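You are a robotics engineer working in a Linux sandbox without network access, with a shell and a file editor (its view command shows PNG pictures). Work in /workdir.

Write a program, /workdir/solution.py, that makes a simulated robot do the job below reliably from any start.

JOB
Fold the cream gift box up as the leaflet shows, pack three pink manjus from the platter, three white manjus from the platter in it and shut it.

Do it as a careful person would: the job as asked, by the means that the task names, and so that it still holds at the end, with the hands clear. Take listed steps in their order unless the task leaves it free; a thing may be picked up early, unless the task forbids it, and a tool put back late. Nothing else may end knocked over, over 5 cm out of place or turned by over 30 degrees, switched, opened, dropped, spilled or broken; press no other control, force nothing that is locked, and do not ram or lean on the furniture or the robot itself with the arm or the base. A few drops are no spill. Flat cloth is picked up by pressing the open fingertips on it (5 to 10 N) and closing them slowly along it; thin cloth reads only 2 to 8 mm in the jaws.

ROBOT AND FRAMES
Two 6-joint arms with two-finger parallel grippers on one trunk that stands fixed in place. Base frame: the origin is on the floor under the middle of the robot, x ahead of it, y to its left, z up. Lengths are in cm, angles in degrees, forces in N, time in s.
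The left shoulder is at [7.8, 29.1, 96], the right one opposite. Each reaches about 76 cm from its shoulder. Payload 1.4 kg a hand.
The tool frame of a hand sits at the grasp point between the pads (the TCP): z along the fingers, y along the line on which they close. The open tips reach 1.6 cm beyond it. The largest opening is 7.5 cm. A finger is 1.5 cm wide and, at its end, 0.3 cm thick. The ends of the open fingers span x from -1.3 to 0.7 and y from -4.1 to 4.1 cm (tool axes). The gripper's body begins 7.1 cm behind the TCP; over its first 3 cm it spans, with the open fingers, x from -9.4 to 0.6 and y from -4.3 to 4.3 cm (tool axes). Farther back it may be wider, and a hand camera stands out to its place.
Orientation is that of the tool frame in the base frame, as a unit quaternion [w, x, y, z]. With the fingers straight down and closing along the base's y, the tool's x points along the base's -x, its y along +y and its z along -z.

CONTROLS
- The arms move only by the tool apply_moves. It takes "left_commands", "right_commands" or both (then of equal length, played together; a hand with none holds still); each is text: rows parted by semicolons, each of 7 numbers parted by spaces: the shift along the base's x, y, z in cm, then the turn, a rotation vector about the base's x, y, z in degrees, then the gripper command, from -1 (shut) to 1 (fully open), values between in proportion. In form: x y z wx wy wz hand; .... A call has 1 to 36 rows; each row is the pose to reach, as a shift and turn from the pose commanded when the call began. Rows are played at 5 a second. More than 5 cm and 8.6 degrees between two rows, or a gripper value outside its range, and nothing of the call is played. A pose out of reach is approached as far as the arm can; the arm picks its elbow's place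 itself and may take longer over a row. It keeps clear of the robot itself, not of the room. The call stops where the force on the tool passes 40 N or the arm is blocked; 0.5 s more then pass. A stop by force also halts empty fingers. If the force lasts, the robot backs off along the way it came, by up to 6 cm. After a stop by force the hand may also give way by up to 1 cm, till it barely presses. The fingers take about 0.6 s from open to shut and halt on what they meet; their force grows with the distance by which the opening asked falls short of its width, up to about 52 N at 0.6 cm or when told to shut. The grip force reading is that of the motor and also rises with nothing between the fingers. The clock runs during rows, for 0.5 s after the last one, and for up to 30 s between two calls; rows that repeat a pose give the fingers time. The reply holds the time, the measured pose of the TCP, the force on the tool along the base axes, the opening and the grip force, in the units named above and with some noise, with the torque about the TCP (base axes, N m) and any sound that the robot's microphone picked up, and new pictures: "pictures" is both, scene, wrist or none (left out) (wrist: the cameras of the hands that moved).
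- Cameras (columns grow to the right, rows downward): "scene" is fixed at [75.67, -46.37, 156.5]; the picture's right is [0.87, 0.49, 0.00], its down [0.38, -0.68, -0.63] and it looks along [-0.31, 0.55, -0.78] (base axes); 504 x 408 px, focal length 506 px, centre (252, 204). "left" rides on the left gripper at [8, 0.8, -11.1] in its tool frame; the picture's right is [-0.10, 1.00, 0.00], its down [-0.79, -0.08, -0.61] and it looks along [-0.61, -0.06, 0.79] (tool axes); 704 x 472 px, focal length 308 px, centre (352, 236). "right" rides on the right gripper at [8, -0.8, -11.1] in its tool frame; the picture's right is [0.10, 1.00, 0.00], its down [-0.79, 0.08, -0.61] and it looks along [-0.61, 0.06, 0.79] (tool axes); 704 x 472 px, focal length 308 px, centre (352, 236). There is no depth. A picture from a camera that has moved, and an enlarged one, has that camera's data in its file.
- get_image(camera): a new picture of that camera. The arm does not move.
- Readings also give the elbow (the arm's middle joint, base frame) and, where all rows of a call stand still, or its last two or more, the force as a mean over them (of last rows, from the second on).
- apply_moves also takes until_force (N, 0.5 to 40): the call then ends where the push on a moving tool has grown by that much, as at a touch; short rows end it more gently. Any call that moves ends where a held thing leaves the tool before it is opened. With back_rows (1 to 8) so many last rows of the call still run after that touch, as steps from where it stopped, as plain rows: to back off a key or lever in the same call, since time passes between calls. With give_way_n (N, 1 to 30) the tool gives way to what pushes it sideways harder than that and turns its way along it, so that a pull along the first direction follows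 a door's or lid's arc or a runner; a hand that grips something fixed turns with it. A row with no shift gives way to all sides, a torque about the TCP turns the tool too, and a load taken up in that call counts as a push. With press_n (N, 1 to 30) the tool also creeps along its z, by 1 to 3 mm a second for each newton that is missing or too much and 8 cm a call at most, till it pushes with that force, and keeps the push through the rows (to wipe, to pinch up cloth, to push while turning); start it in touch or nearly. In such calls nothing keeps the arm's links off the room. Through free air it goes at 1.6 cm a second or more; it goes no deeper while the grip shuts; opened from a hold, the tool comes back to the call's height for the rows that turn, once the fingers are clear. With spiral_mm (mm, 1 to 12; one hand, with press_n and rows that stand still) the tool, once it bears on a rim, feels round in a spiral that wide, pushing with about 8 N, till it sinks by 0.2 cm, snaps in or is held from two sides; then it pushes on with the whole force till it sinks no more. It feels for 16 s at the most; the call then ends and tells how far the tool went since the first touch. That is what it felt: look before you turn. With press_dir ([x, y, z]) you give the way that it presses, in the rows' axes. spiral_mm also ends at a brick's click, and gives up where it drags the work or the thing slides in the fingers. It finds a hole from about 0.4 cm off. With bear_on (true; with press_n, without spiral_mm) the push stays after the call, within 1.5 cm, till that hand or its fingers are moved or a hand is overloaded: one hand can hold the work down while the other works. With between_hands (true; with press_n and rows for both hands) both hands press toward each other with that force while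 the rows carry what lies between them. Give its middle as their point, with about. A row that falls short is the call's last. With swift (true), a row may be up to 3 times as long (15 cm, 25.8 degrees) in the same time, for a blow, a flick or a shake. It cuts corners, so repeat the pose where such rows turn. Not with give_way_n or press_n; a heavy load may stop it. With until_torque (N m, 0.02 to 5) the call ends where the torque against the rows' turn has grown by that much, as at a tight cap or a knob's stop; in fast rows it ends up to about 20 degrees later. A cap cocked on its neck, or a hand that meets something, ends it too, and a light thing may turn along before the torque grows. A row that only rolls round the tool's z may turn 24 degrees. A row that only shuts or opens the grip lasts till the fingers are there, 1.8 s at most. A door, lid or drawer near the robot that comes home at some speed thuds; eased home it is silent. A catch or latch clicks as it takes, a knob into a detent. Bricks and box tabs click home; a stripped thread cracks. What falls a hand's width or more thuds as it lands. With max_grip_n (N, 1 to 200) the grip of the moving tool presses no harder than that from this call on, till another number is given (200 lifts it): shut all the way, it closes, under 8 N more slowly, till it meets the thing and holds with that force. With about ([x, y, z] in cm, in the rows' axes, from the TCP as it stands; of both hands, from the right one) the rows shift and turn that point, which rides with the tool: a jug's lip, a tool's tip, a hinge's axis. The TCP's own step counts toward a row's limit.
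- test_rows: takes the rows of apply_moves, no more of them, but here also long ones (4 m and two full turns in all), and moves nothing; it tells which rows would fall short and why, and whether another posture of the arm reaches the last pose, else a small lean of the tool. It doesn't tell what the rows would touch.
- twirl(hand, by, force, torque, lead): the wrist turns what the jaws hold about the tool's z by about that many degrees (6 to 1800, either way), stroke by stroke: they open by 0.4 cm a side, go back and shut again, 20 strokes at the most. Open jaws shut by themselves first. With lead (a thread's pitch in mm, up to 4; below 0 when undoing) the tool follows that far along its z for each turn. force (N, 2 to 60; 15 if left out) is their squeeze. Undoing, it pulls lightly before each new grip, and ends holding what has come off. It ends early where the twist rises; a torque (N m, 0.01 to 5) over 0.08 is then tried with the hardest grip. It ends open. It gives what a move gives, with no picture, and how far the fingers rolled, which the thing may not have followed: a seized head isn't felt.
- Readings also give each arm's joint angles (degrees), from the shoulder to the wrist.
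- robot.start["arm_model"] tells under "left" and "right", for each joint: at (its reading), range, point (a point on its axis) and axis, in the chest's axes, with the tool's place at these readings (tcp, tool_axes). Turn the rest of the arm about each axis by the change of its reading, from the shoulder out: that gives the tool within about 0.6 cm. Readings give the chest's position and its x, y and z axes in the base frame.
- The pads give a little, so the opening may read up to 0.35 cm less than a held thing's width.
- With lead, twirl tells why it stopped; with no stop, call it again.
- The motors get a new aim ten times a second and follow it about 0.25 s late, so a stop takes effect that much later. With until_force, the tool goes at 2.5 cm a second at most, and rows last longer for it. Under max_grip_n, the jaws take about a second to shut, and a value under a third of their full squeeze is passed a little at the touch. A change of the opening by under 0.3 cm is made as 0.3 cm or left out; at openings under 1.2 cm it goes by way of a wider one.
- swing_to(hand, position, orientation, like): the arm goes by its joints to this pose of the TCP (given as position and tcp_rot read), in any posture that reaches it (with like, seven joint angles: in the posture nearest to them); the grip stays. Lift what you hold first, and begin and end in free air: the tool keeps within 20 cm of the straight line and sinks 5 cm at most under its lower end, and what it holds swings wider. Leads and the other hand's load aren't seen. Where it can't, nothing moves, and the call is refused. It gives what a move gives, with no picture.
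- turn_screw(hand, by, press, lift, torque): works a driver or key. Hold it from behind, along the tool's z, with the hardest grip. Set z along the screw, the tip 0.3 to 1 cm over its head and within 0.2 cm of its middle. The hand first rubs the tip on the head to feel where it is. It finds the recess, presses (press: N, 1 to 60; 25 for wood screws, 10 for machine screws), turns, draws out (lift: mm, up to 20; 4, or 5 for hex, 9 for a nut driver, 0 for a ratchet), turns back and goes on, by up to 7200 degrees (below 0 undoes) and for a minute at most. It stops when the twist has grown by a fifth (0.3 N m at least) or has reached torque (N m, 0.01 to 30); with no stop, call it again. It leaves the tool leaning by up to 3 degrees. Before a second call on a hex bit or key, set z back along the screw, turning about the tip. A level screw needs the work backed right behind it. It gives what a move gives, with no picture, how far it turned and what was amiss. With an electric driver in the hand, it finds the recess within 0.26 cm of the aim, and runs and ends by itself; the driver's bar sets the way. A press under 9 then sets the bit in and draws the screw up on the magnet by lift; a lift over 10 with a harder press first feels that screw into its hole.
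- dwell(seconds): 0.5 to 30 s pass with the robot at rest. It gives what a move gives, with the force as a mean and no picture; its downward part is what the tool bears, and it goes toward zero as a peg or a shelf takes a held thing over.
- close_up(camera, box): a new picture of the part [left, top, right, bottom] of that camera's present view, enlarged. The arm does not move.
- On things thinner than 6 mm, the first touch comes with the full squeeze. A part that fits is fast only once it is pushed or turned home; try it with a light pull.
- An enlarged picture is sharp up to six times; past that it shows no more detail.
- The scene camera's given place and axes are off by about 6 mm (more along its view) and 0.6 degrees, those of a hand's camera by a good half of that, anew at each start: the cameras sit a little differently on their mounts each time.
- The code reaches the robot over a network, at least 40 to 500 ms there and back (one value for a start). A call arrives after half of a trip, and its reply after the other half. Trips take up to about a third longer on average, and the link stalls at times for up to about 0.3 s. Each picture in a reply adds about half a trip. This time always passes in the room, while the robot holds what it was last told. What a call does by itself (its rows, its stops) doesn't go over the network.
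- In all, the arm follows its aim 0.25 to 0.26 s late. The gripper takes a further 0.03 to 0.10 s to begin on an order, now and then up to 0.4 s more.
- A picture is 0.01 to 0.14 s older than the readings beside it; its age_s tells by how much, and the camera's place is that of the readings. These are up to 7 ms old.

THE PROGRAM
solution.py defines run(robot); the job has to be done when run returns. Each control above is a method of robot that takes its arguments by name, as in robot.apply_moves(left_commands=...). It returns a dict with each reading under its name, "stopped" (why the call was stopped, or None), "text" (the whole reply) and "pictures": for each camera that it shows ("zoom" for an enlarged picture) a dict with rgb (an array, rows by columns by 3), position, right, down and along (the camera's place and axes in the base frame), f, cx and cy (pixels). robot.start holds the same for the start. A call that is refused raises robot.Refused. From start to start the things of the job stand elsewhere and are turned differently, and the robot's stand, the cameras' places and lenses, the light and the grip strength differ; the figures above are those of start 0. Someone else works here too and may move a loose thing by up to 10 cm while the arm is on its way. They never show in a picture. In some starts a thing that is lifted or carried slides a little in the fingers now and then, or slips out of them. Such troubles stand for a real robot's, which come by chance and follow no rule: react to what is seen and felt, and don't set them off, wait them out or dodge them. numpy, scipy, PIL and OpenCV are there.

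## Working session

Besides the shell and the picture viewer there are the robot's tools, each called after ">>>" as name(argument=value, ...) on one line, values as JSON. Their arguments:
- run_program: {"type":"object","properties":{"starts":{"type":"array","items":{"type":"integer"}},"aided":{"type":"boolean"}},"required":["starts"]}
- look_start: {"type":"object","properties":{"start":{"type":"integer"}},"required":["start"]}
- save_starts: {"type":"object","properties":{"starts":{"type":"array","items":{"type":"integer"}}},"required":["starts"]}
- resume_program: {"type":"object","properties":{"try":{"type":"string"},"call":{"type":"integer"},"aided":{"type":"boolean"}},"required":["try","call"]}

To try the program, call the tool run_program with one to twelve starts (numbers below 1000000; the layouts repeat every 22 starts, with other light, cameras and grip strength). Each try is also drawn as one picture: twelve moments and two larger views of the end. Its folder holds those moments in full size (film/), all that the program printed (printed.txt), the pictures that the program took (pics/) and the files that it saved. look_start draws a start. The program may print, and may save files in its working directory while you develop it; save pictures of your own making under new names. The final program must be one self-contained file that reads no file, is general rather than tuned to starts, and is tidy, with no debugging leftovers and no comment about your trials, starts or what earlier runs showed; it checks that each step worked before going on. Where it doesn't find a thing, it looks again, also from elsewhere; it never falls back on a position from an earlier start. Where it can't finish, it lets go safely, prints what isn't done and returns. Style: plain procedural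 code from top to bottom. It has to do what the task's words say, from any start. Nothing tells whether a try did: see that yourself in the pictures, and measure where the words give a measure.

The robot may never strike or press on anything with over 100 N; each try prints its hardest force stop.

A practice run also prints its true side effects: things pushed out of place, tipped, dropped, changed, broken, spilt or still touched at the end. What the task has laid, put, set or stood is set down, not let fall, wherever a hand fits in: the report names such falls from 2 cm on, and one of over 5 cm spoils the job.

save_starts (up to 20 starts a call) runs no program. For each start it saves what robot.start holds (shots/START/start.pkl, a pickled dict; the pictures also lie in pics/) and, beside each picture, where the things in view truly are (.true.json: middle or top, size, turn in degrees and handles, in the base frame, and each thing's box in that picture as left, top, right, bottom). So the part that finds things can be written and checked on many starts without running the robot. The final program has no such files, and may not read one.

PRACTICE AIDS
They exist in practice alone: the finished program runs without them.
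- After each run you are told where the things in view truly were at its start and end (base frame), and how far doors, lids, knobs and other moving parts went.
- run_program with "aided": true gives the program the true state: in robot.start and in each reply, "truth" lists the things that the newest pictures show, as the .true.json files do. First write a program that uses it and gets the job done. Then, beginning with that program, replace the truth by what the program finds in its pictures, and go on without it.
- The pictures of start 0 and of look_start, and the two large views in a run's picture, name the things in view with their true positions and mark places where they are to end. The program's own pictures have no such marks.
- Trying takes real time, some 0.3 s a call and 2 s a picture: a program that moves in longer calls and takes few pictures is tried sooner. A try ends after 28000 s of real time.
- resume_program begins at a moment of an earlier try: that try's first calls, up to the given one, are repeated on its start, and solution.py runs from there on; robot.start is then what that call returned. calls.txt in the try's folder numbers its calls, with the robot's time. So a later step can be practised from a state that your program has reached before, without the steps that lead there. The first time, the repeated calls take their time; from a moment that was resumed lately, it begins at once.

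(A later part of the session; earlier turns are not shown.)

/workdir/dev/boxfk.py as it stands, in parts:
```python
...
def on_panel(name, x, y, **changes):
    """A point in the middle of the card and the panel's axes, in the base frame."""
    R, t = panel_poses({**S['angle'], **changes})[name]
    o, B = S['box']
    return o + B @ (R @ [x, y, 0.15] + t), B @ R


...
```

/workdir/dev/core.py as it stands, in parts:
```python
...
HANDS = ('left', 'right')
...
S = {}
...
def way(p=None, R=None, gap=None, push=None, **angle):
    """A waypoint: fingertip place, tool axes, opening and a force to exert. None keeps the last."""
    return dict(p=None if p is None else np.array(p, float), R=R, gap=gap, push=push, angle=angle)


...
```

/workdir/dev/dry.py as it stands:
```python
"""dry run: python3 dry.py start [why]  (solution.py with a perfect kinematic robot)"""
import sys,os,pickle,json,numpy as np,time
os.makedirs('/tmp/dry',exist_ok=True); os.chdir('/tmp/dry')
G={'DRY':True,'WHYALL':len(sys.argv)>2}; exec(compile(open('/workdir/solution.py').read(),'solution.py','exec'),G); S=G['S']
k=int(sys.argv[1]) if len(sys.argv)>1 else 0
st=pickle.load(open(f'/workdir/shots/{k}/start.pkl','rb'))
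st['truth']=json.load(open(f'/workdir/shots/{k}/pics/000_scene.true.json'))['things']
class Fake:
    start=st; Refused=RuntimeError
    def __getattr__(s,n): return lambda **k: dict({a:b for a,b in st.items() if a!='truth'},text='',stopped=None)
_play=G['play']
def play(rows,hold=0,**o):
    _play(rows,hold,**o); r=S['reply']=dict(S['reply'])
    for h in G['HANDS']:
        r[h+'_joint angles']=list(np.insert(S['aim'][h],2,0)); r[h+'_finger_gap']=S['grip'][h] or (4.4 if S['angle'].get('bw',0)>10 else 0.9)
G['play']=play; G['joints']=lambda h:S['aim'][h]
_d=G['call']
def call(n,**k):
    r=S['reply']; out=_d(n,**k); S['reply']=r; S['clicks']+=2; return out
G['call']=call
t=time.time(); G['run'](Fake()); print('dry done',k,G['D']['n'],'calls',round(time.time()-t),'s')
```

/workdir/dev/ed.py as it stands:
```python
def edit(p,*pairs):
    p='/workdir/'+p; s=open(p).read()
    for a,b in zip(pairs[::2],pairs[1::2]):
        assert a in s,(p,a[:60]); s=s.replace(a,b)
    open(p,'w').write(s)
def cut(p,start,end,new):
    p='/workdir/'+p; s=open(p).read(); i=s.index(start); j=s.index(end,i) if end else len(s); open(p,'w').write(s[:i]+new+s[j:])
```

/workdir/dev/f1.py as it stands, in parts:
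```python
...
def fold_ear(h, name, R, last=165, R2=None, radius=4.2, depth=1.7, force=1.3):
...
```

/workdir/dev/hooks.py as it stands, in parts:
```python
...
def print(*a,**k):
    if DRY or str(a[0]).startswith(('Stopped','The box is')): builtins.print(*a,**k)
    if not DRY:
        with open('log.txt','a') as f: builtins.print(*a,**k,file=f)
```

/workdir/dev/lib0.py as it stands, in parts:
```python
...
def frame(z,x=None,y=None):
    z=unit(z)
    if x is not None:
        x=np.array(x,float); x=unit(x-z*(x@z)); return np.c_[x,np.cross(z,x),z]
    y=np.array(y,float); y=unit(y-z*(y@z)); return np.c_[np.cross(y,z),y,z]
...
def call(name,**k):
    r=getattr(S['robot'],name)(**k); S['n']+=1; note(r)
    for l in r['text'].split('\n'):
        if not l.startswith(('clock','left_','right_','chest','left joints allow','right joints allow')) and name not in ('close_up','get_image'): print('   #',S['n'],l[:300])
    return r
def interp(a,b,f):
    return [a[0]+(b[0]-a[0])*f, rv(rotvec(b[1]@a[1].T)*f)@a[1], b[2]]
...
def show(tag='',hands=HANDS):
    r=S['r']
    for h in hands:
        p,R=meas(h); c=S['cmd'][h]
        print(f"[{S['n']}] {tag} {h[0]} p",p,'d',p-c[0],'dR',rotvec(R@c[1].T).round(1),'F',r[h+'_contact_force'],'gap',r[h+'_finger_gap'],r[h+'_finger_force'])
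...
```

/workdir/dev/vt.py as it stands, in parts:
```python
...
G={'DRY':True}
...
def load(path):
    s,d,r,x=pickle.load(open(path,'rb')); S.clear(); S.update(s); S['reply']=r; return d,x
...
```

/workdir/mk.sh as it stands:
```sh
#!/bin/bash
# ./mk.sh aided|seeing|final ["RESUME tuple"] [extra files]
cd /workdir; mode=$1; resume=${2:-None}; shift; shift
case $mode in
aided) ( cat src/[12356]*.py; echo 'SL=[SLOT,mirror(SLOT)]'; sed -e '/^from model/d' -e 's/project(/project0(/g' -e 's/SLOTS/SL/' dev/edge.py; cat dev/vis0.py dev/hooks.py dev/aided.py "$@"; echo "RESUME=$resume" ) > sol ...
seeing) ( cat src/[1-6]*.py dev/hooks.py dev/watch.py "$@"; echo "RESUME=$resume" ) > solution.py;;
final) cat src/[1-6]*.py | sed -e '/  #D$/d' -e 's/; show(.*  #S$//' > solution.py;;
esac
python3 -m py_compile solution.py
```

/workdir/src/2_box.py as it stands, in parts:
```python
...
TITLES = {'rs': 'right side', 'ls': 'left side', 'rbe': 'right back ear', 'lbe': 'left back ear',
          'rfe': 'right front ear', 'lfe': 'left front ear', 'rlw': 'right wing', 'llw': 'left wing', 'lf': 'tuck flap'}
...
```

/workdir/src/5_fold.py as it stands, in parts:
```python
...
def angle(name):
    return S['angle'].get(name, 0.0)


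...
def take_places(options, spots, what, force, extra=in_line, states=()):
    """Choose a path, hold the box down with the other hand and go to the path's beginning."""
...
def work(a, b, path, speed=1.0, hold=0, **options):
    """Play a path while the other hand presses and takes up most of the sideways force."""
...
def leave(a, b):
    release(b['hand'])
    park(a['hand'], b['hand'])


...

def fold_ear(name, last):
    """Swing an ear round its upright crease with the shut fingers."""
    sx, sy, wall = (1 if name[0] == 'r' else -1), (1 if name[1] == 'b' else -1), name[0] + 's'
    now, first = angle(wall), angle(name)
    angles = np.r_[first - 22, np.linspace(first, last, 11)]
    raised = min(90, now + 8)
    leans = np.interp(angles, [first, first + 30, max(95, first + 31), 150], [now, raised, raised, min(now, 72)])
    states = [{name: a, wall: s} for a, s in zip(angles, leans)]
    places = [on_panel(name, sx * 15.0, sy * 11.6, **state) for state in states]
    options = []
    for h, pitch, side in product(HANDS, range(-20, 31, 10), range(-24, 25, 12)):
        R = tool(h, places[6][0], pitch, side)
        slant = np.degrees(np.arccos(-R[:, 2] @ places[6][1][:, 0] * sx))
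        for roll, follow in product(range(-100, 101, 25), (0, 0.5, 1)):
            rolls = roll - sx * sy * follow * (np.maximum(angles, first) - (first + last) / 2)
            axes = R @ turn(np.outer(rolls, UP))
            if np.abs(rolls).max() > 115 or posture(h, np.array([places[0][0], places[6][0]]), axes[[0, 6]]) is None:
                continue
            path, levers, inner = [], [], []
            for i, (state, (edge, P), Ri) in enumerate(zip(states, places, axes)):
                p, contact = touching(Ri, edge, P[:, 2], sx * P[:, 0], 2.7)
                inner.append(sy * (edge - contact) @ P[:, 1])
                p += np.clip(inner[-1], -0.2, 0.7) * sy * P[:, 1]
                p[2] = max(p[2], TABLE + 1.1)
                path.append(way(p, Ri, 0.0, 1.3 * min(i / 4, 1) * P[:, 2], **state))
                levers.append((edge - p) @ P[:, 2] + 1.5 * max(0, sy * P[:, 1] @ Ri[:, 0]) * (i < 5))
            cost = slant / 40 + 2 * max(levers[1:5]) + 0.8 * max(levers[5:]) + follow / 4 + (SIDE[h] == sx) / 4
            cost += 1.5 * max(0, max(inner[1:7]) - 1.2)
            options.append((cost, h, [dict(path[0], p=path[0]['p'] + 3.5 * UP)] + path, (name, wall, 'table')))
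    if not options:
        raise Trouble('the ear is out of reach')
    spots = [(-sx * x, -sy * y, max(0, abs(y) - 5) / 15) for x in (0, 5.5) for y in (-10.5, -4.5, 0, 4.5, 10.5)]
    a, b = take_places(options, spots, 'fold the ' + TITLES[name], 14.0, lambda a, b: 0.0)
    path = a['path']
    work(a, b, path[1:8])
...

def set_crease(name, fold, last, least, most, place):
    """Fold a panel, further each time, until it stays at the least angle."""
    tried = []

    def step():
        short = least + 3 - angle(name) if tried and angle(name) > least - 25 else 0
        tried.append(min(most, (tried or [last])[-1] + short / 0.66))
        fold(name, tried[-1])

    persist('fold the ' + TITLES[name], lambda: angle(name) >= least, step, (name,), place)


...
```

```bash
cd /workdir; cat dev/t6.py; cat dev/vt.py | head -40; for r in runs/073_start{0,1,2,4,9,13}; do echo "== $r"; grep -A4 '> fold the .* ear' $r/log.txt | grep '> fold the .* ear\|over\|Trying\|look' | sed 's/ > fold the //; s/ [lr] c[0-9.]* [a-z]*-\?[0-9.]* p\[[^]]*\] z\[[^]]*\]$//' | awk '/ear [lr] c/{if(s)print s; s=$0; next} /Trying/{s=s" HELD"} /look/{n=split($0,a," "); s=s" ->"; for(i=9;i<=n;i++) s=s" "a[i]} END{print s}' | cut -c1-140; done
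```

```text
"""t6.py start : which hands/costs the planner finds for ops at several work poses"""
import sys,re
src=open('/workdir/dev/dry.py').read().replace("t=time.time(); G['run']","#")
args=sys.argv[2:]; sys.argv=sys.argv[:2]; exec(src)
import builtins
G['begin'](Fake()); G['note'](st); _p=G['print']; G['print']=lambda *a,**k:None; G['survey']()
class Got(Exception): pass
def dbg(what,*o): raise Got(' '.join(f"{a['hand'][0]}{a['cost']:.1f}/{a['room']:.1f}" for a in o))
G['debug']=dbg
base=dict(ls=82,rs=84); ears=dict(base,lfe=92,rfe=92,lbe=95,rbe=95)
ops=[('lfe',base,lambda:G['fold_ear']('lfe',150)),('rfe',dict(base,lfe=92),lambda:G['fold_ear']('rfe',150)),('lbe',dict(base,lfe=92,rfe=92),lambda:G['fold_ear']('lbe',154)),('rbe',dict(ears,rbe=0),lambda:G['fold_ear']('rbe',154)),
 ('nl',dict(ears,ls=72),lambda:G['fold_up']('ls',94)),('nr',dict(ears,rs=75),lambda:G['fold_up']('rs',94)),('lift',ears,G['lift_front']),('raise',dict(ears,fw=12),G['raise_front']),('roll',dict(ears,fw=26,wt=3,iw=53),G['roll_front'])]
for a in args:
    u,v=map(float,a.split(',')); out=''
    for name,ang,f in ops:
        S['box']=G['BEARING']@[u,v,72],G['BEARING']; S['angle']=dict(ang)
        try: f()
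        except Got as g: out+=f' {name}:{g};'
        except G['Trouble'] as g: out+=f' {name}:NONE;'
    print(a,out)
"""vision test helpers"""
import sys,os,pickle,json,glob,time,numpy as np,cv2
G={'DRY':True}
exec(compile(''.join(open(f).read() for f in sorted(glob.glob('/workdir/src/[1-6]*.py')))+open('/workdir/dev/hooks.py').read(),'sol','exec'),G)
globals().update({k:v for k,v in G.items() if not k.startswith('__')})
def load(path):
    s,d,r,x=pickle.load(open(path,'rb')); S.clear(); S.update(s); S['reply']=r; return d,x
def overlay(view,pts,col=(255,0,0),im=None,z=2):
    if im is None:
        im=view['rgb'].copy(); im[view['free']==0]=im[view['free']==0]*[1,1,0.5]; im=cv2.resize(im,None,fx=z,fy=z,interpolation=cv2.INTER_CUBIC)
    for u in (project(view,pts)+0.5)*z-0.5: cv2.circle(im,(int(round(u[0])),int(round(u[1]))),1,col,-1)
    return im
def sheet(ims,cols,name='a',scale=1):
    ims=ims+[ims[0]*0]*(-len(ims)%cols); im=np.vstack([np.hstack(ims[i:i+cols]) for i in range(0,len(ims),cols)])
    cv2.imwrite(f'/workdir/view/{name}.png',cv2.resize(im,None,fx=scale,fy=scale,interpolation=cv2.INTER_AREA)[...,::-1])
def fit_cam(view,box,spread=(0.7,0.7,0.7,0.7,0.7,0.7),ranges=(20,12,8,5,3,2,2)):
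    def v(x): return dict(view,axes=turn(x[:3])@view['axes'],eye=view['eye']+x[3:])
    e=box_edges(view,box,{})
    x,q=refine(view,lambda x:draw(v(x),*e),np.array(spread),ranges); return v(x),x,q
== runs/073_start0
left front ear l c5.1 robot0.5 p[-13. -11. 6.] z[0.5 -0.1] -> -0.] -1 lfe86
right front ear r c4.5 manjus4.3 p[14. -10. 6.] z[0.2 0.3] -> -0.] -1 rs74 rfe91
left back ear l c2.3 ls5.6 p[-13. 11. 6.] z[0.4 -0.2] -> -0.1] -1 ls69 lbe97
right back ear l c8.4 platter3.4 p[14. 10. 5.] z[0.2 0.3] -> -0. ] -1 rs78 rbe95
== runs/073_start1
left front ear l c5.9 robot1.2 p[-13. -11. 6.] z[0.2 -0.4] HELD -> 0. -0.1] 0 lfe4
left front ear r c5.9 robot0.5 p[-13. -11. 6.] z[0.2 0.2] HELD -> 0. -0.1] 0 lfe4
left front ear l c6.2 robot1.2 p[-13. -11. 6.] z[0.2 -0.4] HELD -> 0.1 -0.1] -0 lfe6
left front ear l c6.4 robot0.5 p[-13. -11. 6.] z[0.4 -0.1] -> -0.] -0 ls77 lfe106/94
right front ear r c4.6 manjus1.1 p[13. -11. 6.] z[0. 0.2] -> 0. -0.1] -0 rfe-1 lfe105/94
right front ear r c4.8 manjus1.1 p[13. -10. 6.] z[0. 0.2] -> 0. -0.] -0 rfe2 lfe106/94
right front ear r c5.0 manjus1.2 p[13. -11. 6.] z[0. 0.3] -> 0. -0.1] -0 rfe-1 lfe102/94
right front ear r c5.2 manjus1.0 p[14. -10. 6.] z[0. 0.3] -> 0. -0.] -0 rfe0 lfe102/94
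right front ear r c5.1 manjus1.2 p[13. -11. 6.] z[0. 0.2] -> 0.1 -0.1] -0 rfe-0 lfe102/94
== runs/073_start2
left front ear l c4.3 robot0.0 p[-14. -10. 5.] z[0. -0.2] -> 0. -0.] 0 ls73 lfe95
right front ear r c4.6 rfe5.5 p[13. -11. 6.] z[0. 0.2] -> 0. -0.] 0 rs73 rfe91
left back ear l c2.7 ls4.7 p[-14. 10. 5.] z[0.4 -0.2] -> 0. -0.] 0 ls70 lbe97
right back ear l c8.7 rs3.4 p[15. 10. 5.] z[0.2 0.3] -> 0. -0.] 0 rs75 rbe95
== runs/073_start4
left front ear l c4.2 robot0.6 p[-13. -10. 6.] z[0. -0.2] HELD -> 0. ] -0 lfe3
left front ear l c4.9 robot0.6 p[-14. -11. 6.] z[0.2 -0.2] HELD -> 0. ] -0 lfe9
left front ear l c4.8 robot0.8 p[-13. -11. 6.] z[0. -0.2] -> 0.1 -0. ] 1 ls72 lfe90
right front ear r c4.7 manjus0.5 p[13. -11. 5.] z[-0. 0.2] -> 0.1 -0. ] 1 rs72 rfe90
left back ear l c2.6 ls4.8 p[-14. 10. 5.] z[0.4 -0.2] -> 0. -0.] 1 lbe97
right back ear l c9.8 platter1.7 p[15. 11. 5.] z[0.3 0.4] -> 0. -0.] 1 rs76 rbe86
== runs/073_start9
left front ear l c5.9 robot0.9 p[-13. -10. 6.] z[0.2 -0.4] HELD -> 0. ] 1 lfe4
left front ear l c6.0 robot0.9 p[-13. -11. 6.] z[0.2 -0.4] HELD -> 0. -0.] 1 lfe5
left front ear l c6.5 robot0.3 p[-13. -12. 6.] z[0.5 -0.3] -> 0.1 -0. ] 0 lfe94
right front ear r c4.5 manjus1.1 p[13. -11. 6.] z[0. 0.2] -> 0.1 -0. ] 1 rs72 rfe89
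left back ear l c2.4 ls5.5 p[-14. 10. 5.] z[0.4 -0.2] HELD -> 0.1 -0. ] 1 lbe-2 rfe84
left back ear l c2.6 ls5.0 p[-14. 10. 6.] z[0.4 -0.2] -> 0.1 -0. ] 1 ls71 lbe100
right back ear l c8.6 platter0.2 p[15. 10. 5.] z[0.2 0.3] -> 0.1 -0. ] 1 rs76 rbe95
== runs/073_start13
left front ear l c5.9 robot0.6 p[-13. -11. 6.] z[0.2 -0.4] HELD -> 0.] 0 lfe6
left front ear l c6.2 robot0.7 p[-13. -11. 6.] z[0.2 -0.4] -> 0. -0.] 0 lfe7
left front ear l c6.3 robot0.8 p[-13. -11. 6.] z[0.2 -0.4] HELD -> 0. -0.1] 0 lfe7
left front ear l c7.1 robot1.6 p[-13. -12. 6.] z[0.4 -0.3] -> 0. ] -0 lfe93
right front ear r c4.6 manjus0.6 p[13. -11. 5.] z[0. 0.2] -> 0. ] -0 rs73 rfe92
left back ear l c2.3 ls5.5 p[-14. 10. 6.] z[0.4 -0.2] -> 0. ] 1 ls69 lbe97
right back ear l c8.7 platter0.8 p[14. 11. 5.] z[0.2 0.3] -> 0. ] 0 rs76 rbe94
```

```bash
cd /workdir/dev; cat > t7.py <<'EOF'
"""t7.py run state ear : replan an ear from a saved state and print the path in the box frame"""
import sys
from vt import *
run,n,name=sys.argv[1:4]
load(f'/workdir/runs/{run}/state_{n}.pkl')
class Got(Exception): pass
def dbg(what,*o): raise Got(o)
G['debug']=dbg
try: fold_ear(name,150)
except Got as g:
    a,b=g.args[0]; o,B=S['box']; print(a['hand'],a['cost'],{k:round(v) for k,v in S['angle'].items()})
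    for w in a['path']:
        print(((w['p']-o)@B).round(1),'cam',(w['R'][:,0]@B).round(2),'z',(w['R'][:,2]@B).round(2),{k:round(v) for k,v in w['angle'].items()},w['gap'])
EOF
python3 t7.py 073_start1 150 rfe; python3 t7.py 073_start9 112 lfe; python3 t7.py 073_start9 193 rbe; sed -n 150,160p ../runs/073_start1/calls.txt | cut -c1-200
```

```text
150 462.0 s close_up
151 463.6 s close_up
152 471.3 s apply_moves
153 471.7 s close_up
154 473.4 s apply_moves
155 476.5 s apply_moves
156 481.4 s apply_moves
157 485.6 s apply_moves
158 488.6 s apply_moves
159 496.6 s dwell
160 500.4 s apply_movesTraceback (most recent call last):
  File "/workdir/dev/t7.py", line 5, in <module>
    load(f'/workdir/runs/{run}/state_{n}.pkl')
    ~~~~^^^^^^^^^^^^^^^^^^^^^^^^^^^^^^^^^^^^^^
  File "/workdir/dev/vt.py", line 7, in load
    s,d,r,x=pickle.load(open(path,'rb')); S.clear(); S.update(s); S['reply']=r; return d,x
                        ~~~~^^^^^^^^^^^
FileNotFoundError: [Errno 2] No such file or directory: '/workdir/runs/073_start1/state_150.pkl'
Traceback (most recent call last):
  File "/workdir/dev/t7.py", line 5, in <module>
    load(f'/workdir/runs/{run}/state_{n}.pkl')
    ~~~~^^^^^^^^^^^^^^^^^^^^^^^^^^^^^^^^^^^^^^
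  File "/workdir/dev/vt.py", line 7, in load
    s,d,r,x=pickle.load(open(path,'rb')); S.clear(); S.update(s); S['reply']=r; return d,x
                        ~~~~^^^^^^^^^^^
FileNotFoundError: [Errno 2] No such file or directory: '/workdir/runs/073_start9/state_112.pkl'
Traceback (most recent call last):
  File "/workdir/dev/t7.py", line 5, in <module>
    load(f'/workdir/runs/{run}/state_{n}.pkl')
    ~~~~^^^^^^^^^^^^^^^^^^^^^^^^^^^^^^^^^^^^^^
  File "/workdir/dev/vt.py", line 7, in load
    s,d,r,x=pickle.load(open(path,'rb')); S.clear(); S.update(s); S['reply']=r; return d,x
                        ~~~~^^^^^^^^^^^
FileNotFoundError: [Errno 2] No such file or directory: '/workdir/runs/073_start9/state_193.pkl'
```

View /workdir/runs/073_start1/film.png

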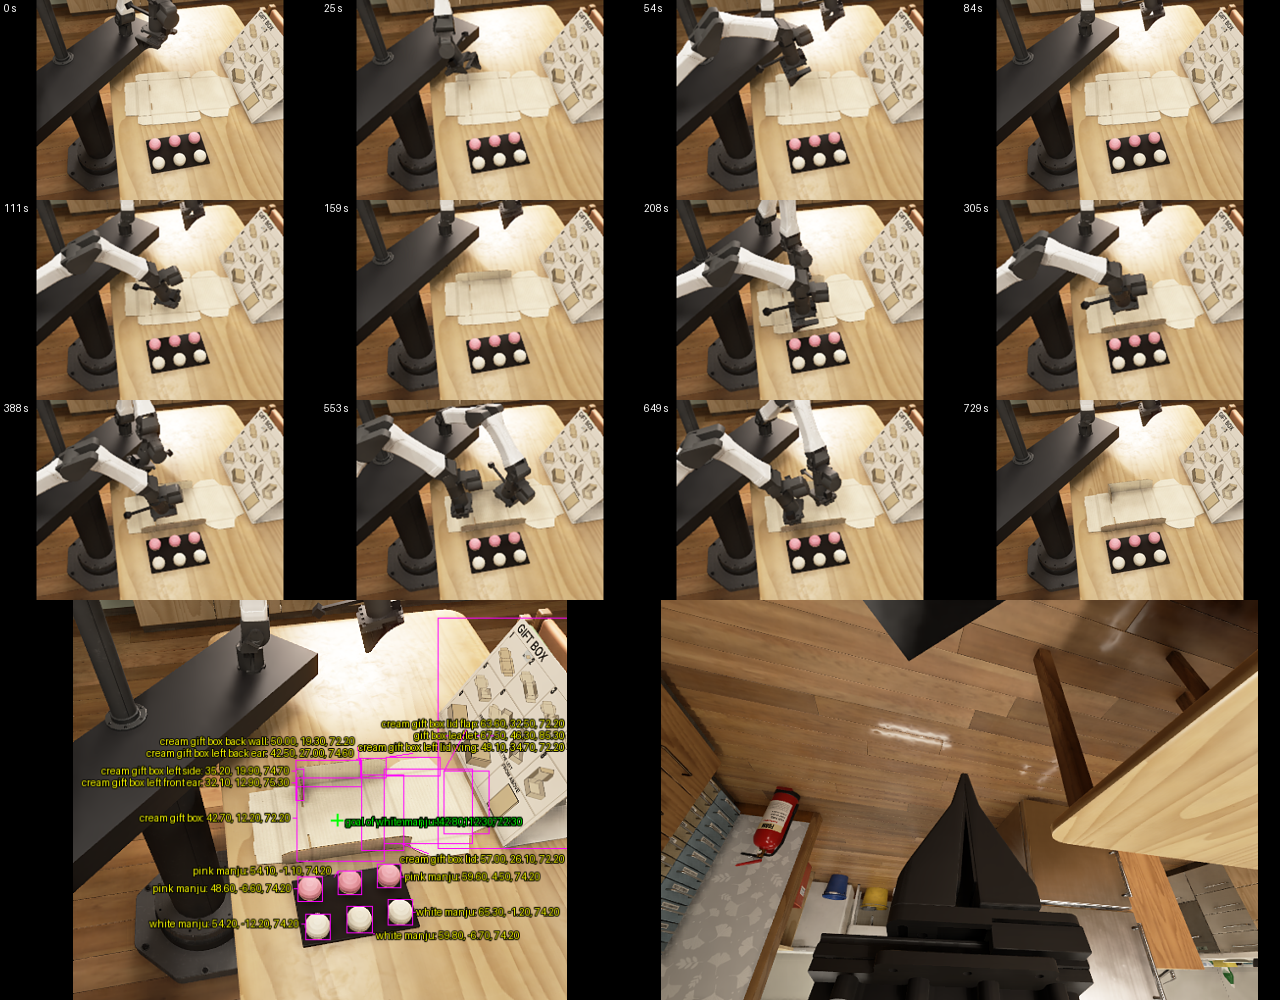

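```bash
cd /workdir/dev; python3 t7.py 073_start1 151 rfe; python3 t7.py 073_start9 113 lfe; python3 t7.py 073_start9 194 rbe
```

```text
right 4.593170265084015 {'ls': 77, 'rs': 83, 'lfe': 106}
[ 13.3 -10.5   5.5] cam [-0.98  0.19  0.03] z [ 0.    0.17 -0.98] {'rfe': -22, 'rs': 83} 0.0
[ 13.3 -10.5   2. ] cam [-0.98  0.19  0.03] z [ 0.    0.17 -0.98] {'rfe': -22, 'rs': 83} 0.0
[ 11.6 -11.4   2.2] cam [-0.98  0.19  0.03] z [ 0.    0.17 -0.98] {'rfe': 0, 'rs': 83} 0.0
[  9.9 -11.8   2.4] cam [-0.98  0.19  0.03] z [ 0.    0.17 -0.98] {'rfe': 15, 'rs': 87} 0.0
[  8.7 -11.4   2.4] cam [-0.98  0.19  0.03] z [ 0.    0.17 -0.98] {'rfe': 30, 'rs': 90} 0.0
[  7.8 -10.8   2.4] cam [-0.98  0.19  0.03] z [ 0.    0.17 -0.98] {'rfe': 45, 'rs': 90} 0.0
[  7.  -10.    2.4] cam [-0.98  0.19  0.03] z [ 0.    0.17 -0.98] {'rfe': 60, 'rs': 90} 0.0
[ 6.4 -9.   2.4] cam [-0.98  0.19  0.03] z [ 0.    0.17 -0.98] {'rfe': 75, 'rs': 90} 0.0
[ 6.1 -7.8  2.4] cam [-0.98  0.19  0.03] z [ 0.    0.17 -0.98] {'rfe': 90, 'rs': 90} 0.0
[ 5.3 -6.5  2.6] cam [-0.98  0.19  0.03] z [ 0.    0.17 -0.98] {'rfe': 105, 'rs': 87} 0.0
[ 5.7 -5.7  3.1] cam [-0.98  0.19  0.03] z [ 0.    0.17 -0.98] {'rfe': 120, 'rs': 82} 0.0
[ 6.3 -4.8  3.4] cam [-0.98  0.19  0.03] z [ 0.    0.17 -0.98] {'rfe': 135, 'rs': 77} 0.0
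[ 7.3 -3.7  3.5] cam [-0.98  0.19  0.03] z [ 0.    0.17 -0.98] {'rfe': 150, 'rs': 72} 0.0
left 5.9161273637026754 {'ls': 82, 'rs': 83}
[-13.5 -10.5   5.6] cam [-0.34  0.84 -0.43] z [ 0.21 -0.38 -0.9 ] {'lfe': -22, 'ls': 82} 0.0
[-13.5 -10.5   2.1] cam [-0.34  0.84 -0.43] z [ 0.21 -0.38 -0.9 ] {'lfe': -22, 'ls': 82} 0.0
[-11.8 -11.4   2.3] cam [-0.34  0.84 -0.43] z [ 0.21 -0.38 -0.9 ] {'lfe': 0, 'ls': 82} 0.0
[-10.1 -11.5   2.6] cam [-0.34  0.84 -0.43] z [ 0.21 -0.38 -0.9 ] {'lfe': 15, 'ls': 86} 0.0
[ -8.5 -12.1   2.6] cam [-0.34  0.84 -0.43] z [ 0.21 -0.38 -0.9 ] {'lfe': 30, 'ls': 90} 0.0
[ -7.6 -11.8   2.6] cam [-0.34  0.84 -0.43] z [ 0.21 -0.38 -0.9 ] {'lfe': 45, 'ls': 90} 0.0
[ -6.7 -11.3   2.6] cam [-0.34  0.84 -0.43] z [ 0.21 -0.38 -0.9 ] {'lfe': 60, 'ls': 90} 0.0
[ -5.9 -10.5   2.6] cam [-0.34  0.84 -0.43] z [ 0.21 -0.38 -0.9 ] {'lfe': 75, 'ls': 90} 0.0
[-5.8 -9.4  2.6] cam [-0.34  0.84 -0.43] z [ 0.21 -0.38 -0.9 ] {'lfe': 90, 'ls': 90} 0.0
[-5.9 -8.2  2.8] cam [-0.34  0.84 -0.43] z [ 0.21 -0.38 -0.9 ] {'lfe': 105, 'ls': 87} 0.0
[-5.7 -6.6  3.2] cam [-0.34  0.84 -0.43] z [ 0.21 -0.38 -0.9 ] {'lfe': 120, 'ls': 82} 0.0
[-6.7 -5.6  3.4] cam [-0.34  0.84 -0.43] z [ 0.21 -0.38 -0.9 ] {'lfe': 135, 'ls': 77} 0.0
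[-7.8 -4.5  3.4] cam [-0.34  0.84 -0.43] z [ 0.21 -0.38 -0.9 ] {'lfe': 150, 'ls': 72} 0.0
left 8.59924683489698 {'ls': 71, 'rs': 72, 'lfe': 93, 'rfe': 84, 'lbe': 100}
[15.2  9.9  4.6] cam [ 0.15 -0.95 -0.29] z [ 0.23  0.32 -0.92] {'rbe': -22, 'rs': 72} 0.0
[15.2  9.9  1.1] cam [ 0.15 -0.95 -0.29] z [ 0.23  0.32 -0.92] {'rbe': -22, 'rs': 72} 0.0
[13.5 11.4  1.6] cam [ 0.15 -0.95 -0.29] z [ 0.23  0.32 -0.92] {'rbe': 0, 'rs': 72} 0.0
[12.  12.8  2.2] cam [ 0.15 -0.95 -0.29] z [ 0.23  0.32 -0.92] {'rbe': 15, 'rs': 76} 0.0
[10.5 12.8  2.5] cam [ 0.15 -0.95 -0.29] z [ 0.23  0.32 -0.92] {'rbe': 30, 'rs': 80} 0.0
[ 9.6 12.2  2.7] cam [ 0.15 -0.95 -0.29] z [ 0.23  0.32 -0.92] {'rbe': 45, 'rs': 80} 0.0
[ 8.4 11.6  2.9] cam [ 0.15 -0.95 -0.29] z [ 0.23  0.32 -0.92] {'rbe': 60, 'rs': 80} 0.0
[ 7.3 10.6  3.1] cam [ 0.15 -0.95 -0.29] z [ 0.23  0.32 -0.92] {'rbe': 75, 'rs': 80} 0.0
[6.5 9.2 3.2] cam [ 0.15 -0.95 -0.29] z [ 0.23  0.32 -0.92] {'rbe': 90, 'rs': 80} 0.0
[6.4 7.6 3.3] cam [ 0.15 -0.95 -0.29] z [ 0.23  0.32 -0.92] {'rbe': 105, 'rs': 79} 0.0
[6.7 6.3 3.4] cam [ 0.15 -0.95 -0.29] z [ 0.23  0.32 -0.92] {'rbe': 120, 'rs': 76} 0.0
[7.5 5.  3.4] cam [ 0.15 -0.95 -0.29] z [ 0.23  0.32 -0.92] {'rbe': 135, 'rs': 74} 0.0
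[8.4 4.2 3.3] cam [ 0.15 -0.95 -0.29] z [ 0.23  0.32 -0.92] {'rbe': 150, 'rs': 72} 0.0
```

```bash
cd /workdir; mkdir -p bak; cp -r src bak/src_073; cd dev; cat > /tmp/e.py <<'EOF'
from ed import *
cut('src/5_fold.py','def fold_ear(name, last):','def set_crease(',
'''def fold_ear(name, last):
    """Pinch an ear from above and turn it round its upright crease."""
    sx, sy, wall = (1 if name[0] == 'r' else -1), (1 if name[1] == 'b' else -1), name[0] + 's'
    angles, options = np.linspace(angle(name), last, 11), []
    for h, camera, lean, upright in product(HANDS, (-1, 1), (0, -0.15, 0.15, -0.3, 0.3, -0.45, 0.45), (84, 87)):
        G, path = frame([-sx, sy * lean, 0], [0, camera, 0]), []
        for a, s in zip(angles, np.interp(np.arange(11), [0, 1], [min(angle(wall), upright), upright])):
            point, P = on_panel(name, sx * 12.9, sy * (11.3 + 2 * lean), **{name: a, wall: s})
            path.append(way(point, P @ G, 0.0, np.zeros(3), **{name: a, wall: s}))
        sprung = min(path, key=lambda w: abs(w['angle'][name] - 0.62 * last))
        before, after = [[dict(w, p=w['p'] - back * w['R'][:, 2], gap=3.0) for back in (4, 0)] for w in (path[0], sprung)]
        options.append((2 * abs(lean) + (upright - 84) / 6, h, before + path + after[::-1], (name, wall)))
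    spots = [(-sx * x, -sy * y, max(0, abs(y) - 5) / 15) for x in (0, 5.5) for y in (-10.5, -4.5, 0, 4.5, 10.5)]
    a, b = take_places(options, spots, 'fold the ' + TITLES[name], 12.0, lambda a, b: 0.0)
    path = a['path']
    work(a, b, path[1:2])
    work(a, b, path[2:3], hold=4, max_grip_n=200); show('pinch', [a['hand']])  #S
    work(a, b, path[3:-2], hold=1); show('over', [a['hand']])  #S
    call('dwell', seconds=7)
    work(a, b, [w for w in path[-3:1:-1] if w['angle'][name] >= path[-1]['angle'][name]]); show('back', [a['hand']])  #S
    work(a, b, path[-2:-1], hold=3)
    work(a, b, path[-1:])
    S['angle'][name] = 0.6 * last
    leave(a, b)


''')
EOF
PYTHONPATH=. python3 /tmp/e.py; cd ..; ./mk.sh seeing; cd dev; sed -i "s/^ops=\[/ops0=[/; s/^for a in args:/import os\nops=[o for o in ops0 if o[0] in os.environ.get('OPS',o[0])]\nfor a in args:/" t6.py; for k in 0 6; do (OPS="lfe rfe lbe rbe" OMP_NUM_THREADS=1 python3 t6.py $k 16,36 18,36 19,38 22,39 | tail -4 > /tmp/t6_$k.txt) & done; wait; cat /tmp/t6_0.txt /tmp/t6_6.txt
```

```text
16,36  lfe:NONE; rfe:l0.0/1.5 r1.2/0.1; lbe:l0.0/1.5 r0.8/1.5; rbe:l0.0/1.5 r0.8/1.5;
18,36  lfe:NONE; rfe:l0.8/1.5 r1.3/1.0; lbe:l0.0/1.5 r0.7/1.3; rbe:l0.5/1.5 r0.8/1.5;
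19,38  lfe:NONE; rfe:l0.0/1.5 r0.9/1.2; lbe:l0.0/1.5 r0.7/1.4; rbe:NONE;
22,39  lfe:l0.6/1.4 r0.6/1.5; rfe:NONE; lbe:l0.0/1.5 r0.7/1.5; rbe:NONE;
16,36  lfe:NONE; rfe:l0.0/1.5 r1.2/0.1; lbe:l0.0/1.5 r0.8/1.5; rbe:l0.0/1.5 r0.8/1.5;
18,36  lfe:NONE; rfe:l0.8/1.5 r1.3/1.0; lbe:l0.0/1.5 r0.7/1.3; rbe:l0.5/1.5 r0.8/1.5;
19,38  lfe:NONE; rfe:l0.0/1.2 r0.9/1.2; lbe:l0.0/1.5 r0.7/1.4; rbe:NONE;
22,39  lfe:l0.6/1.4 r0.6/1.5; rfe:NONE; lbe:l0.0/1.5 r0.8/1.5; rbe:NONE;
```

```bash
cd /workdir/dev; cat > /tmp/e.py <<'EOF'
from ed import *
edit('src/5_fold.py',
"""    angles, options = np.linspace(angle(name), last, 11), []
    for h, camera, lean, upright in product(HANDS, (-1, 1), (0, -0.15, 0.15, -0.3, 0.3, -0.45, 0.45), (84, 87)):
        G, path = frame([-sx, sy * lean, 0], [0, camera, 0]), []
        for a, s in zip(angles, np.interp(np.arange(11), [0, 1], [min(angle(wall), upright), upright])):
""",
"""    ends, options = [last] + [105] * (angle(name) < 40), []
    for h, camera, lean, upright, end in product(HANDS, (-1, 1), np.arange(-4, 5) * 0.15, (84, 87), ends):
        G, path = frame([-sx, sy * lean, 0], [0, camera, 0]), []
        for a, s in zip(np.linspace(angle(name), end, 11), [min(angle(wall), upright)] + [upright] * 10):
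""",
"0.62 * last))","0.62 * end))",
"(upright - 84) / 6, h","(upright - 84) / 6 + 3 * (end < last), h",
"S['angle'][name] = 0.6 * last\n    leave(a, b)\n\n\ndef set_crease","S['angle'].update(path[-1]['angle'])\n    leave(a, b)\n\n\ndef set_crease")
EOF
PYTHONPATH=. python3 /tmp/e.py; cd ..; ./mk.sh seeing; cd dev; sed -i "s/^ops0=\[/ops0=[('lf2',dict(base,lfe=62),lambda:G['fold_ear']('lfe',150)),/" t6.py; for k in 0 6; do (OPS="lf2 lfe rfe lbe rbe" OMP_NUM_THREADS=1 python3 t6.py $k 14.4,36 16,36 17,36 18,36 17,38 19,38 | tail -6 > /tmp/t6_$k.txt) & done; wait; cat /tmp/t6_0.txt /tmp/t6_6.txt
```

```text
14.4,36  lf2:l0.0/-0.2 r0.8/-0.2; lfe:NONE; rfe:l0.0/1.5 r1.2/0.0; lbe:l0.0/1.5 r0.8/1.5; rbe:l0.0/1.5 r0.6/1.4;
16,36  lf2:l0.0/0.6 r0.8/-0.2; lfe:NONE; rfe:l0.0/1.5 r1.2/0.1; lbe:l0.0/1.5 r0.8/1.5; rbe:l0.0/1.5 r0.8/1.5;
17,36  lf2:l0.0/1.2 r0.9/-0.2; lfe:r3.0/-0.2 l0.5/1.5; rfe:l0.0/1.5 r1.2/0.1; lbe:l0.0/1.5 r0.8/1.5; rbe:l0.0/1.5 r0.8/1.5;
18,36  lf2:l0.3/-0.1 r0.6/1.5; lfe:r3.0/-0.2 l0.5/1.5; rfe:l0.8/1.5 r1.3/1.0; lbe:l0.0/1.5 r0.7/1.3; rbe:l0.5/1.5 r0.8/1.5;
17,38  lf2:l0.3/0.6 r0.6/1.5; lfe:NONE; rfe:l0.0/1.5 r0.9/-0.1; lbe:l0.0/1.5 r0.8/1.5; rbe:l0.0/1.5 r0.8/1.5;
19,38  lf2:l0.3/1.5 r0.6/1.5; lfe:r3.0/0.2 l0.7/1.5; rfe:l0.0/1.5 r0.9/1.2; lbe:l0.0/1.5 r0.7/1.4; rbe:NONE;
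14.4,36  lf2:l0.0/-0.2 r0.8/-0.2; lfe:NONE; rfe:l0.0/1.5 r1.2/0.0; lbe:l0.0/1.5 r0.8/1.5; rbe:l0.0/1.5 r0.6/1.4;
16,36  lf2:l0.0/0.6 r0.8/-0.2; lfe:NONE; rfe:l0.0/1.5 r1.2/0.1; lbe:l0.0/1.5 r0.8/1.5; rbe:l0.0/1.5 r0.8/1.5;
17,36  lf2:l0.0/1.2 r0.9/-0.2; lfe:r3.0/-0.2 l0.5/1.5; rfe:l0.0/1.5 r1.2/0.1; lbe:l0.0/1.5 r0.8/1.5; rbe:l0.0/1.5 r0.8/1.5;
18,36  lf2:l0.3/-0.1 r0.6/1.5; lfe:r3.0/-0.2 l0.5/1.5; rfe:l0.8/1.5 r1.3/1.0; lbe:l0.0/1.5 r0.7/1.3; rbe:l0.5/1.5 r0.8/1.5;
17,38  lf2:l0.3/0.6 r0.6/1.5; lfe:NONE; rfe:l0.0/1.5 r0.9/-0.1; lbe:l0.0/1.5 r0.8/1.5; rbe:l0.0/1.5 r0.9/1.5;
19,38  lf2:l0.3/1.5 r0.6/1.5; lfe:r3.0/0.2 l0.7/1.5; rfe:l0.0/1.2 r0.9/1.2; lbe:l0.0/1.5 r0.7/1.4; rbe:NONE;
```

```bash
cd /workdir/dev; cat > t8.py <<'EOF'
import sys,re
src=open('/workdir/dev/dry.py').read().replace("t=time.time(); G['run']","#")
args=sys.argv[2:]; sys.argv=sys.argv[:2]; exec(src)
G['begin'](Fake()); G['note'](st); _p=G['print']; G['print']=lambda *a,**k:None; G['survey']()
class Got(Exception): pass
def tp(options,*a,**k):
    o,B=S['box']
    for cost,h,path,touch in options:
        if path[5]['angle'][NAME[0]+'s']!=84: continue
        s=''
        for w in path[:-2]:
            G['WHY'][0]=(0,'x'); r,_=G['rate'](h,[w],touch); s+=' x' if r<-50 else f" {G['WHY'][0][1][:2]}{r:.1f}" if r<1 else ' .'
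        print(h[0],'cam',(path[0]['R'][:,0]@B).round(1),'end',path[-3]['angle'][NAME],s) if s.count('x')<4 else 0
    raise Got
G['take_places']=tp
NAME=args[0]
for a in args[1:]:
    u,v=map(float,a.split(',')); print(a)
    S['box']=G['BEARING']@[u,v,72],G['BEARING']; S['angle']=dict(ls=82,rs=84)
    try: G['fold_ear'](NAME,150)
    except Got: pass
EOF
python3 t8.py 0 lfe 19,38
```

```text
19,38
l cam [-0.1  0.9  0.5] end 150.0  ro-3.3 ro-3.5 ro-3.5 ro-0.9 ro0.9 . . . . . . . .
l cam [-0.1  0.9  0.5] end 105.0  ro-3.3 ro-3.5 ro-3.5 ro-1.1 ro-0.5 . . . . . . . .
l cam [-0.1  0.9  0.4] end 150.0  ro-3.2 ro-2.7 ro-2.7 ro-2.0 ro0.6 . . . . . . . .
l cam [-0.1  0.9  0.4] end 105.0  ro-3.2 ro-2.7 ro-2.7 ro-2.1 ro-1.1 ro0.9 . . . . . . .
l cam [-0.   1.   0.3] end 150.0  ro-3.1 ro-3.1 ro-3.1 ro-2.0 ro0.7 . . . . . . . .
l cam [-0.   1.   0.3] end 105.0  ro-3.1 ro-3.1 ro-3.1 ro-2.7 ro-1.0 . . . . . . . .
l cam [-0.   1.   0.1] end 150.0  ro-2.8 ro-3.1 ro-3.1 ro-1.7 ro0.9 . . . . . . . .
l cam [-0.   1.   0.1] end 105.0  ro-2.8 ro-3.1 ro-3.1 ro-2.3 ro-0.7 . . . . . . . .
l cam [-0.  1.  0.] end 150.0  ro-2.5 ro-3.0 ro-3.0 ro-1.2 . . . . . . . . .
l cam [-0.  1.  0.] end 105.0  ro-2.5 ro-3.0 ro-3.0 ro-1.7 ro-0.3 . . . . . . . .
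l cam [ 0.   1.  -0.1] end 150.0  ro-1.0 ro-2.2 ro-2.3 ro-0.6 . . . . . . . . .
l cam [ 0.   1.  -0.1] end 105.0  ro-1.0 ro-2.2 ro-2.3 ro-1.1 ro0.1 . . . . . . . .
l cam [ 0.   1.  -0.3] end 150.0  ro0.3 ro-1.4 ro-1.4 ro-0.0 . . . . . . . ro0.8 .
l cam [ 0.   1.  -0.3] end 105.0  ro0.3 ro-1.4 ro-1.4 ro-0.4 ro0.6 . . . . . . . .
l cam [ 0.1  0.9 -0.4] end 150.0  . ro-0.5 ro-0.6 ro0.6 . . . . . . ro0.2 ro-0.1 ro0.2
l cam [ 0.1  0.9 -0.4] end 105.0  . ro-0.5 ro-0.6 ro0.3 . . . . . . . . .
l cam [ 0.1  0.9 -0.5] end 150.0  . ro0.4 ro0.2 . . . . . . ro0.6 ro-0.3 ro-0.7 ro-0.4
l cam [ 0.1  0.9 -0.5] end 105.0  . ro0.4 ro0.2 ro0.9 . . . . . . . . ro0.6
r cam [ 0.1 -0.9 -0.5] end 150.0  ro-2.9 ro-2.9 ro-2.9 ro-0.1 . . . . . . x x x
r cam [ 0.1 -0.9 -0.5] end 105.0  ro-2.9 ro-2.9 ro-2.9 ro-1.2 . . . . . . . . .
r cam [ 0.1 -0.9 -0.4] end 150.0  ro-1.4 ro-2.9 ro-2.9 ro0.1 . . . . . . x x x
r cam [ 0.1 -0.9 -0.4] end 105.0  ro-1.4 ro-2.9 ro-2.9 ro-1.0 . . . . . . . . .
r cam [ 0.  -1.  -0.3] end 150.0  ro0.5 ro-2.9 ro-2.9 ro0.5 . . . . . . . x x
r cam [ 0.  -1.  -0.3] end 105.0  ro0.5 ro-2.9 ro-2.9 ro-0.5 . . . . . . . . .
r cam [ 0.  -1.  -0.1] end 150.0  . ro-1.5 ro-1.5 . . . . . . . . x x
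r cam [ 0.  -1.  -0.1] end 105.0  . ro-1.5 ro-1.5 ro0.5 . . . . . . . . .
r cam [ 0. -1.  0.] end 150.0  . ro0.2 ro0.2 . . . . . . . . x x
r cam [ 0. -1.  0.] end 105.0  . ro0.2 ro0.2 . . . . . . . . . .
```

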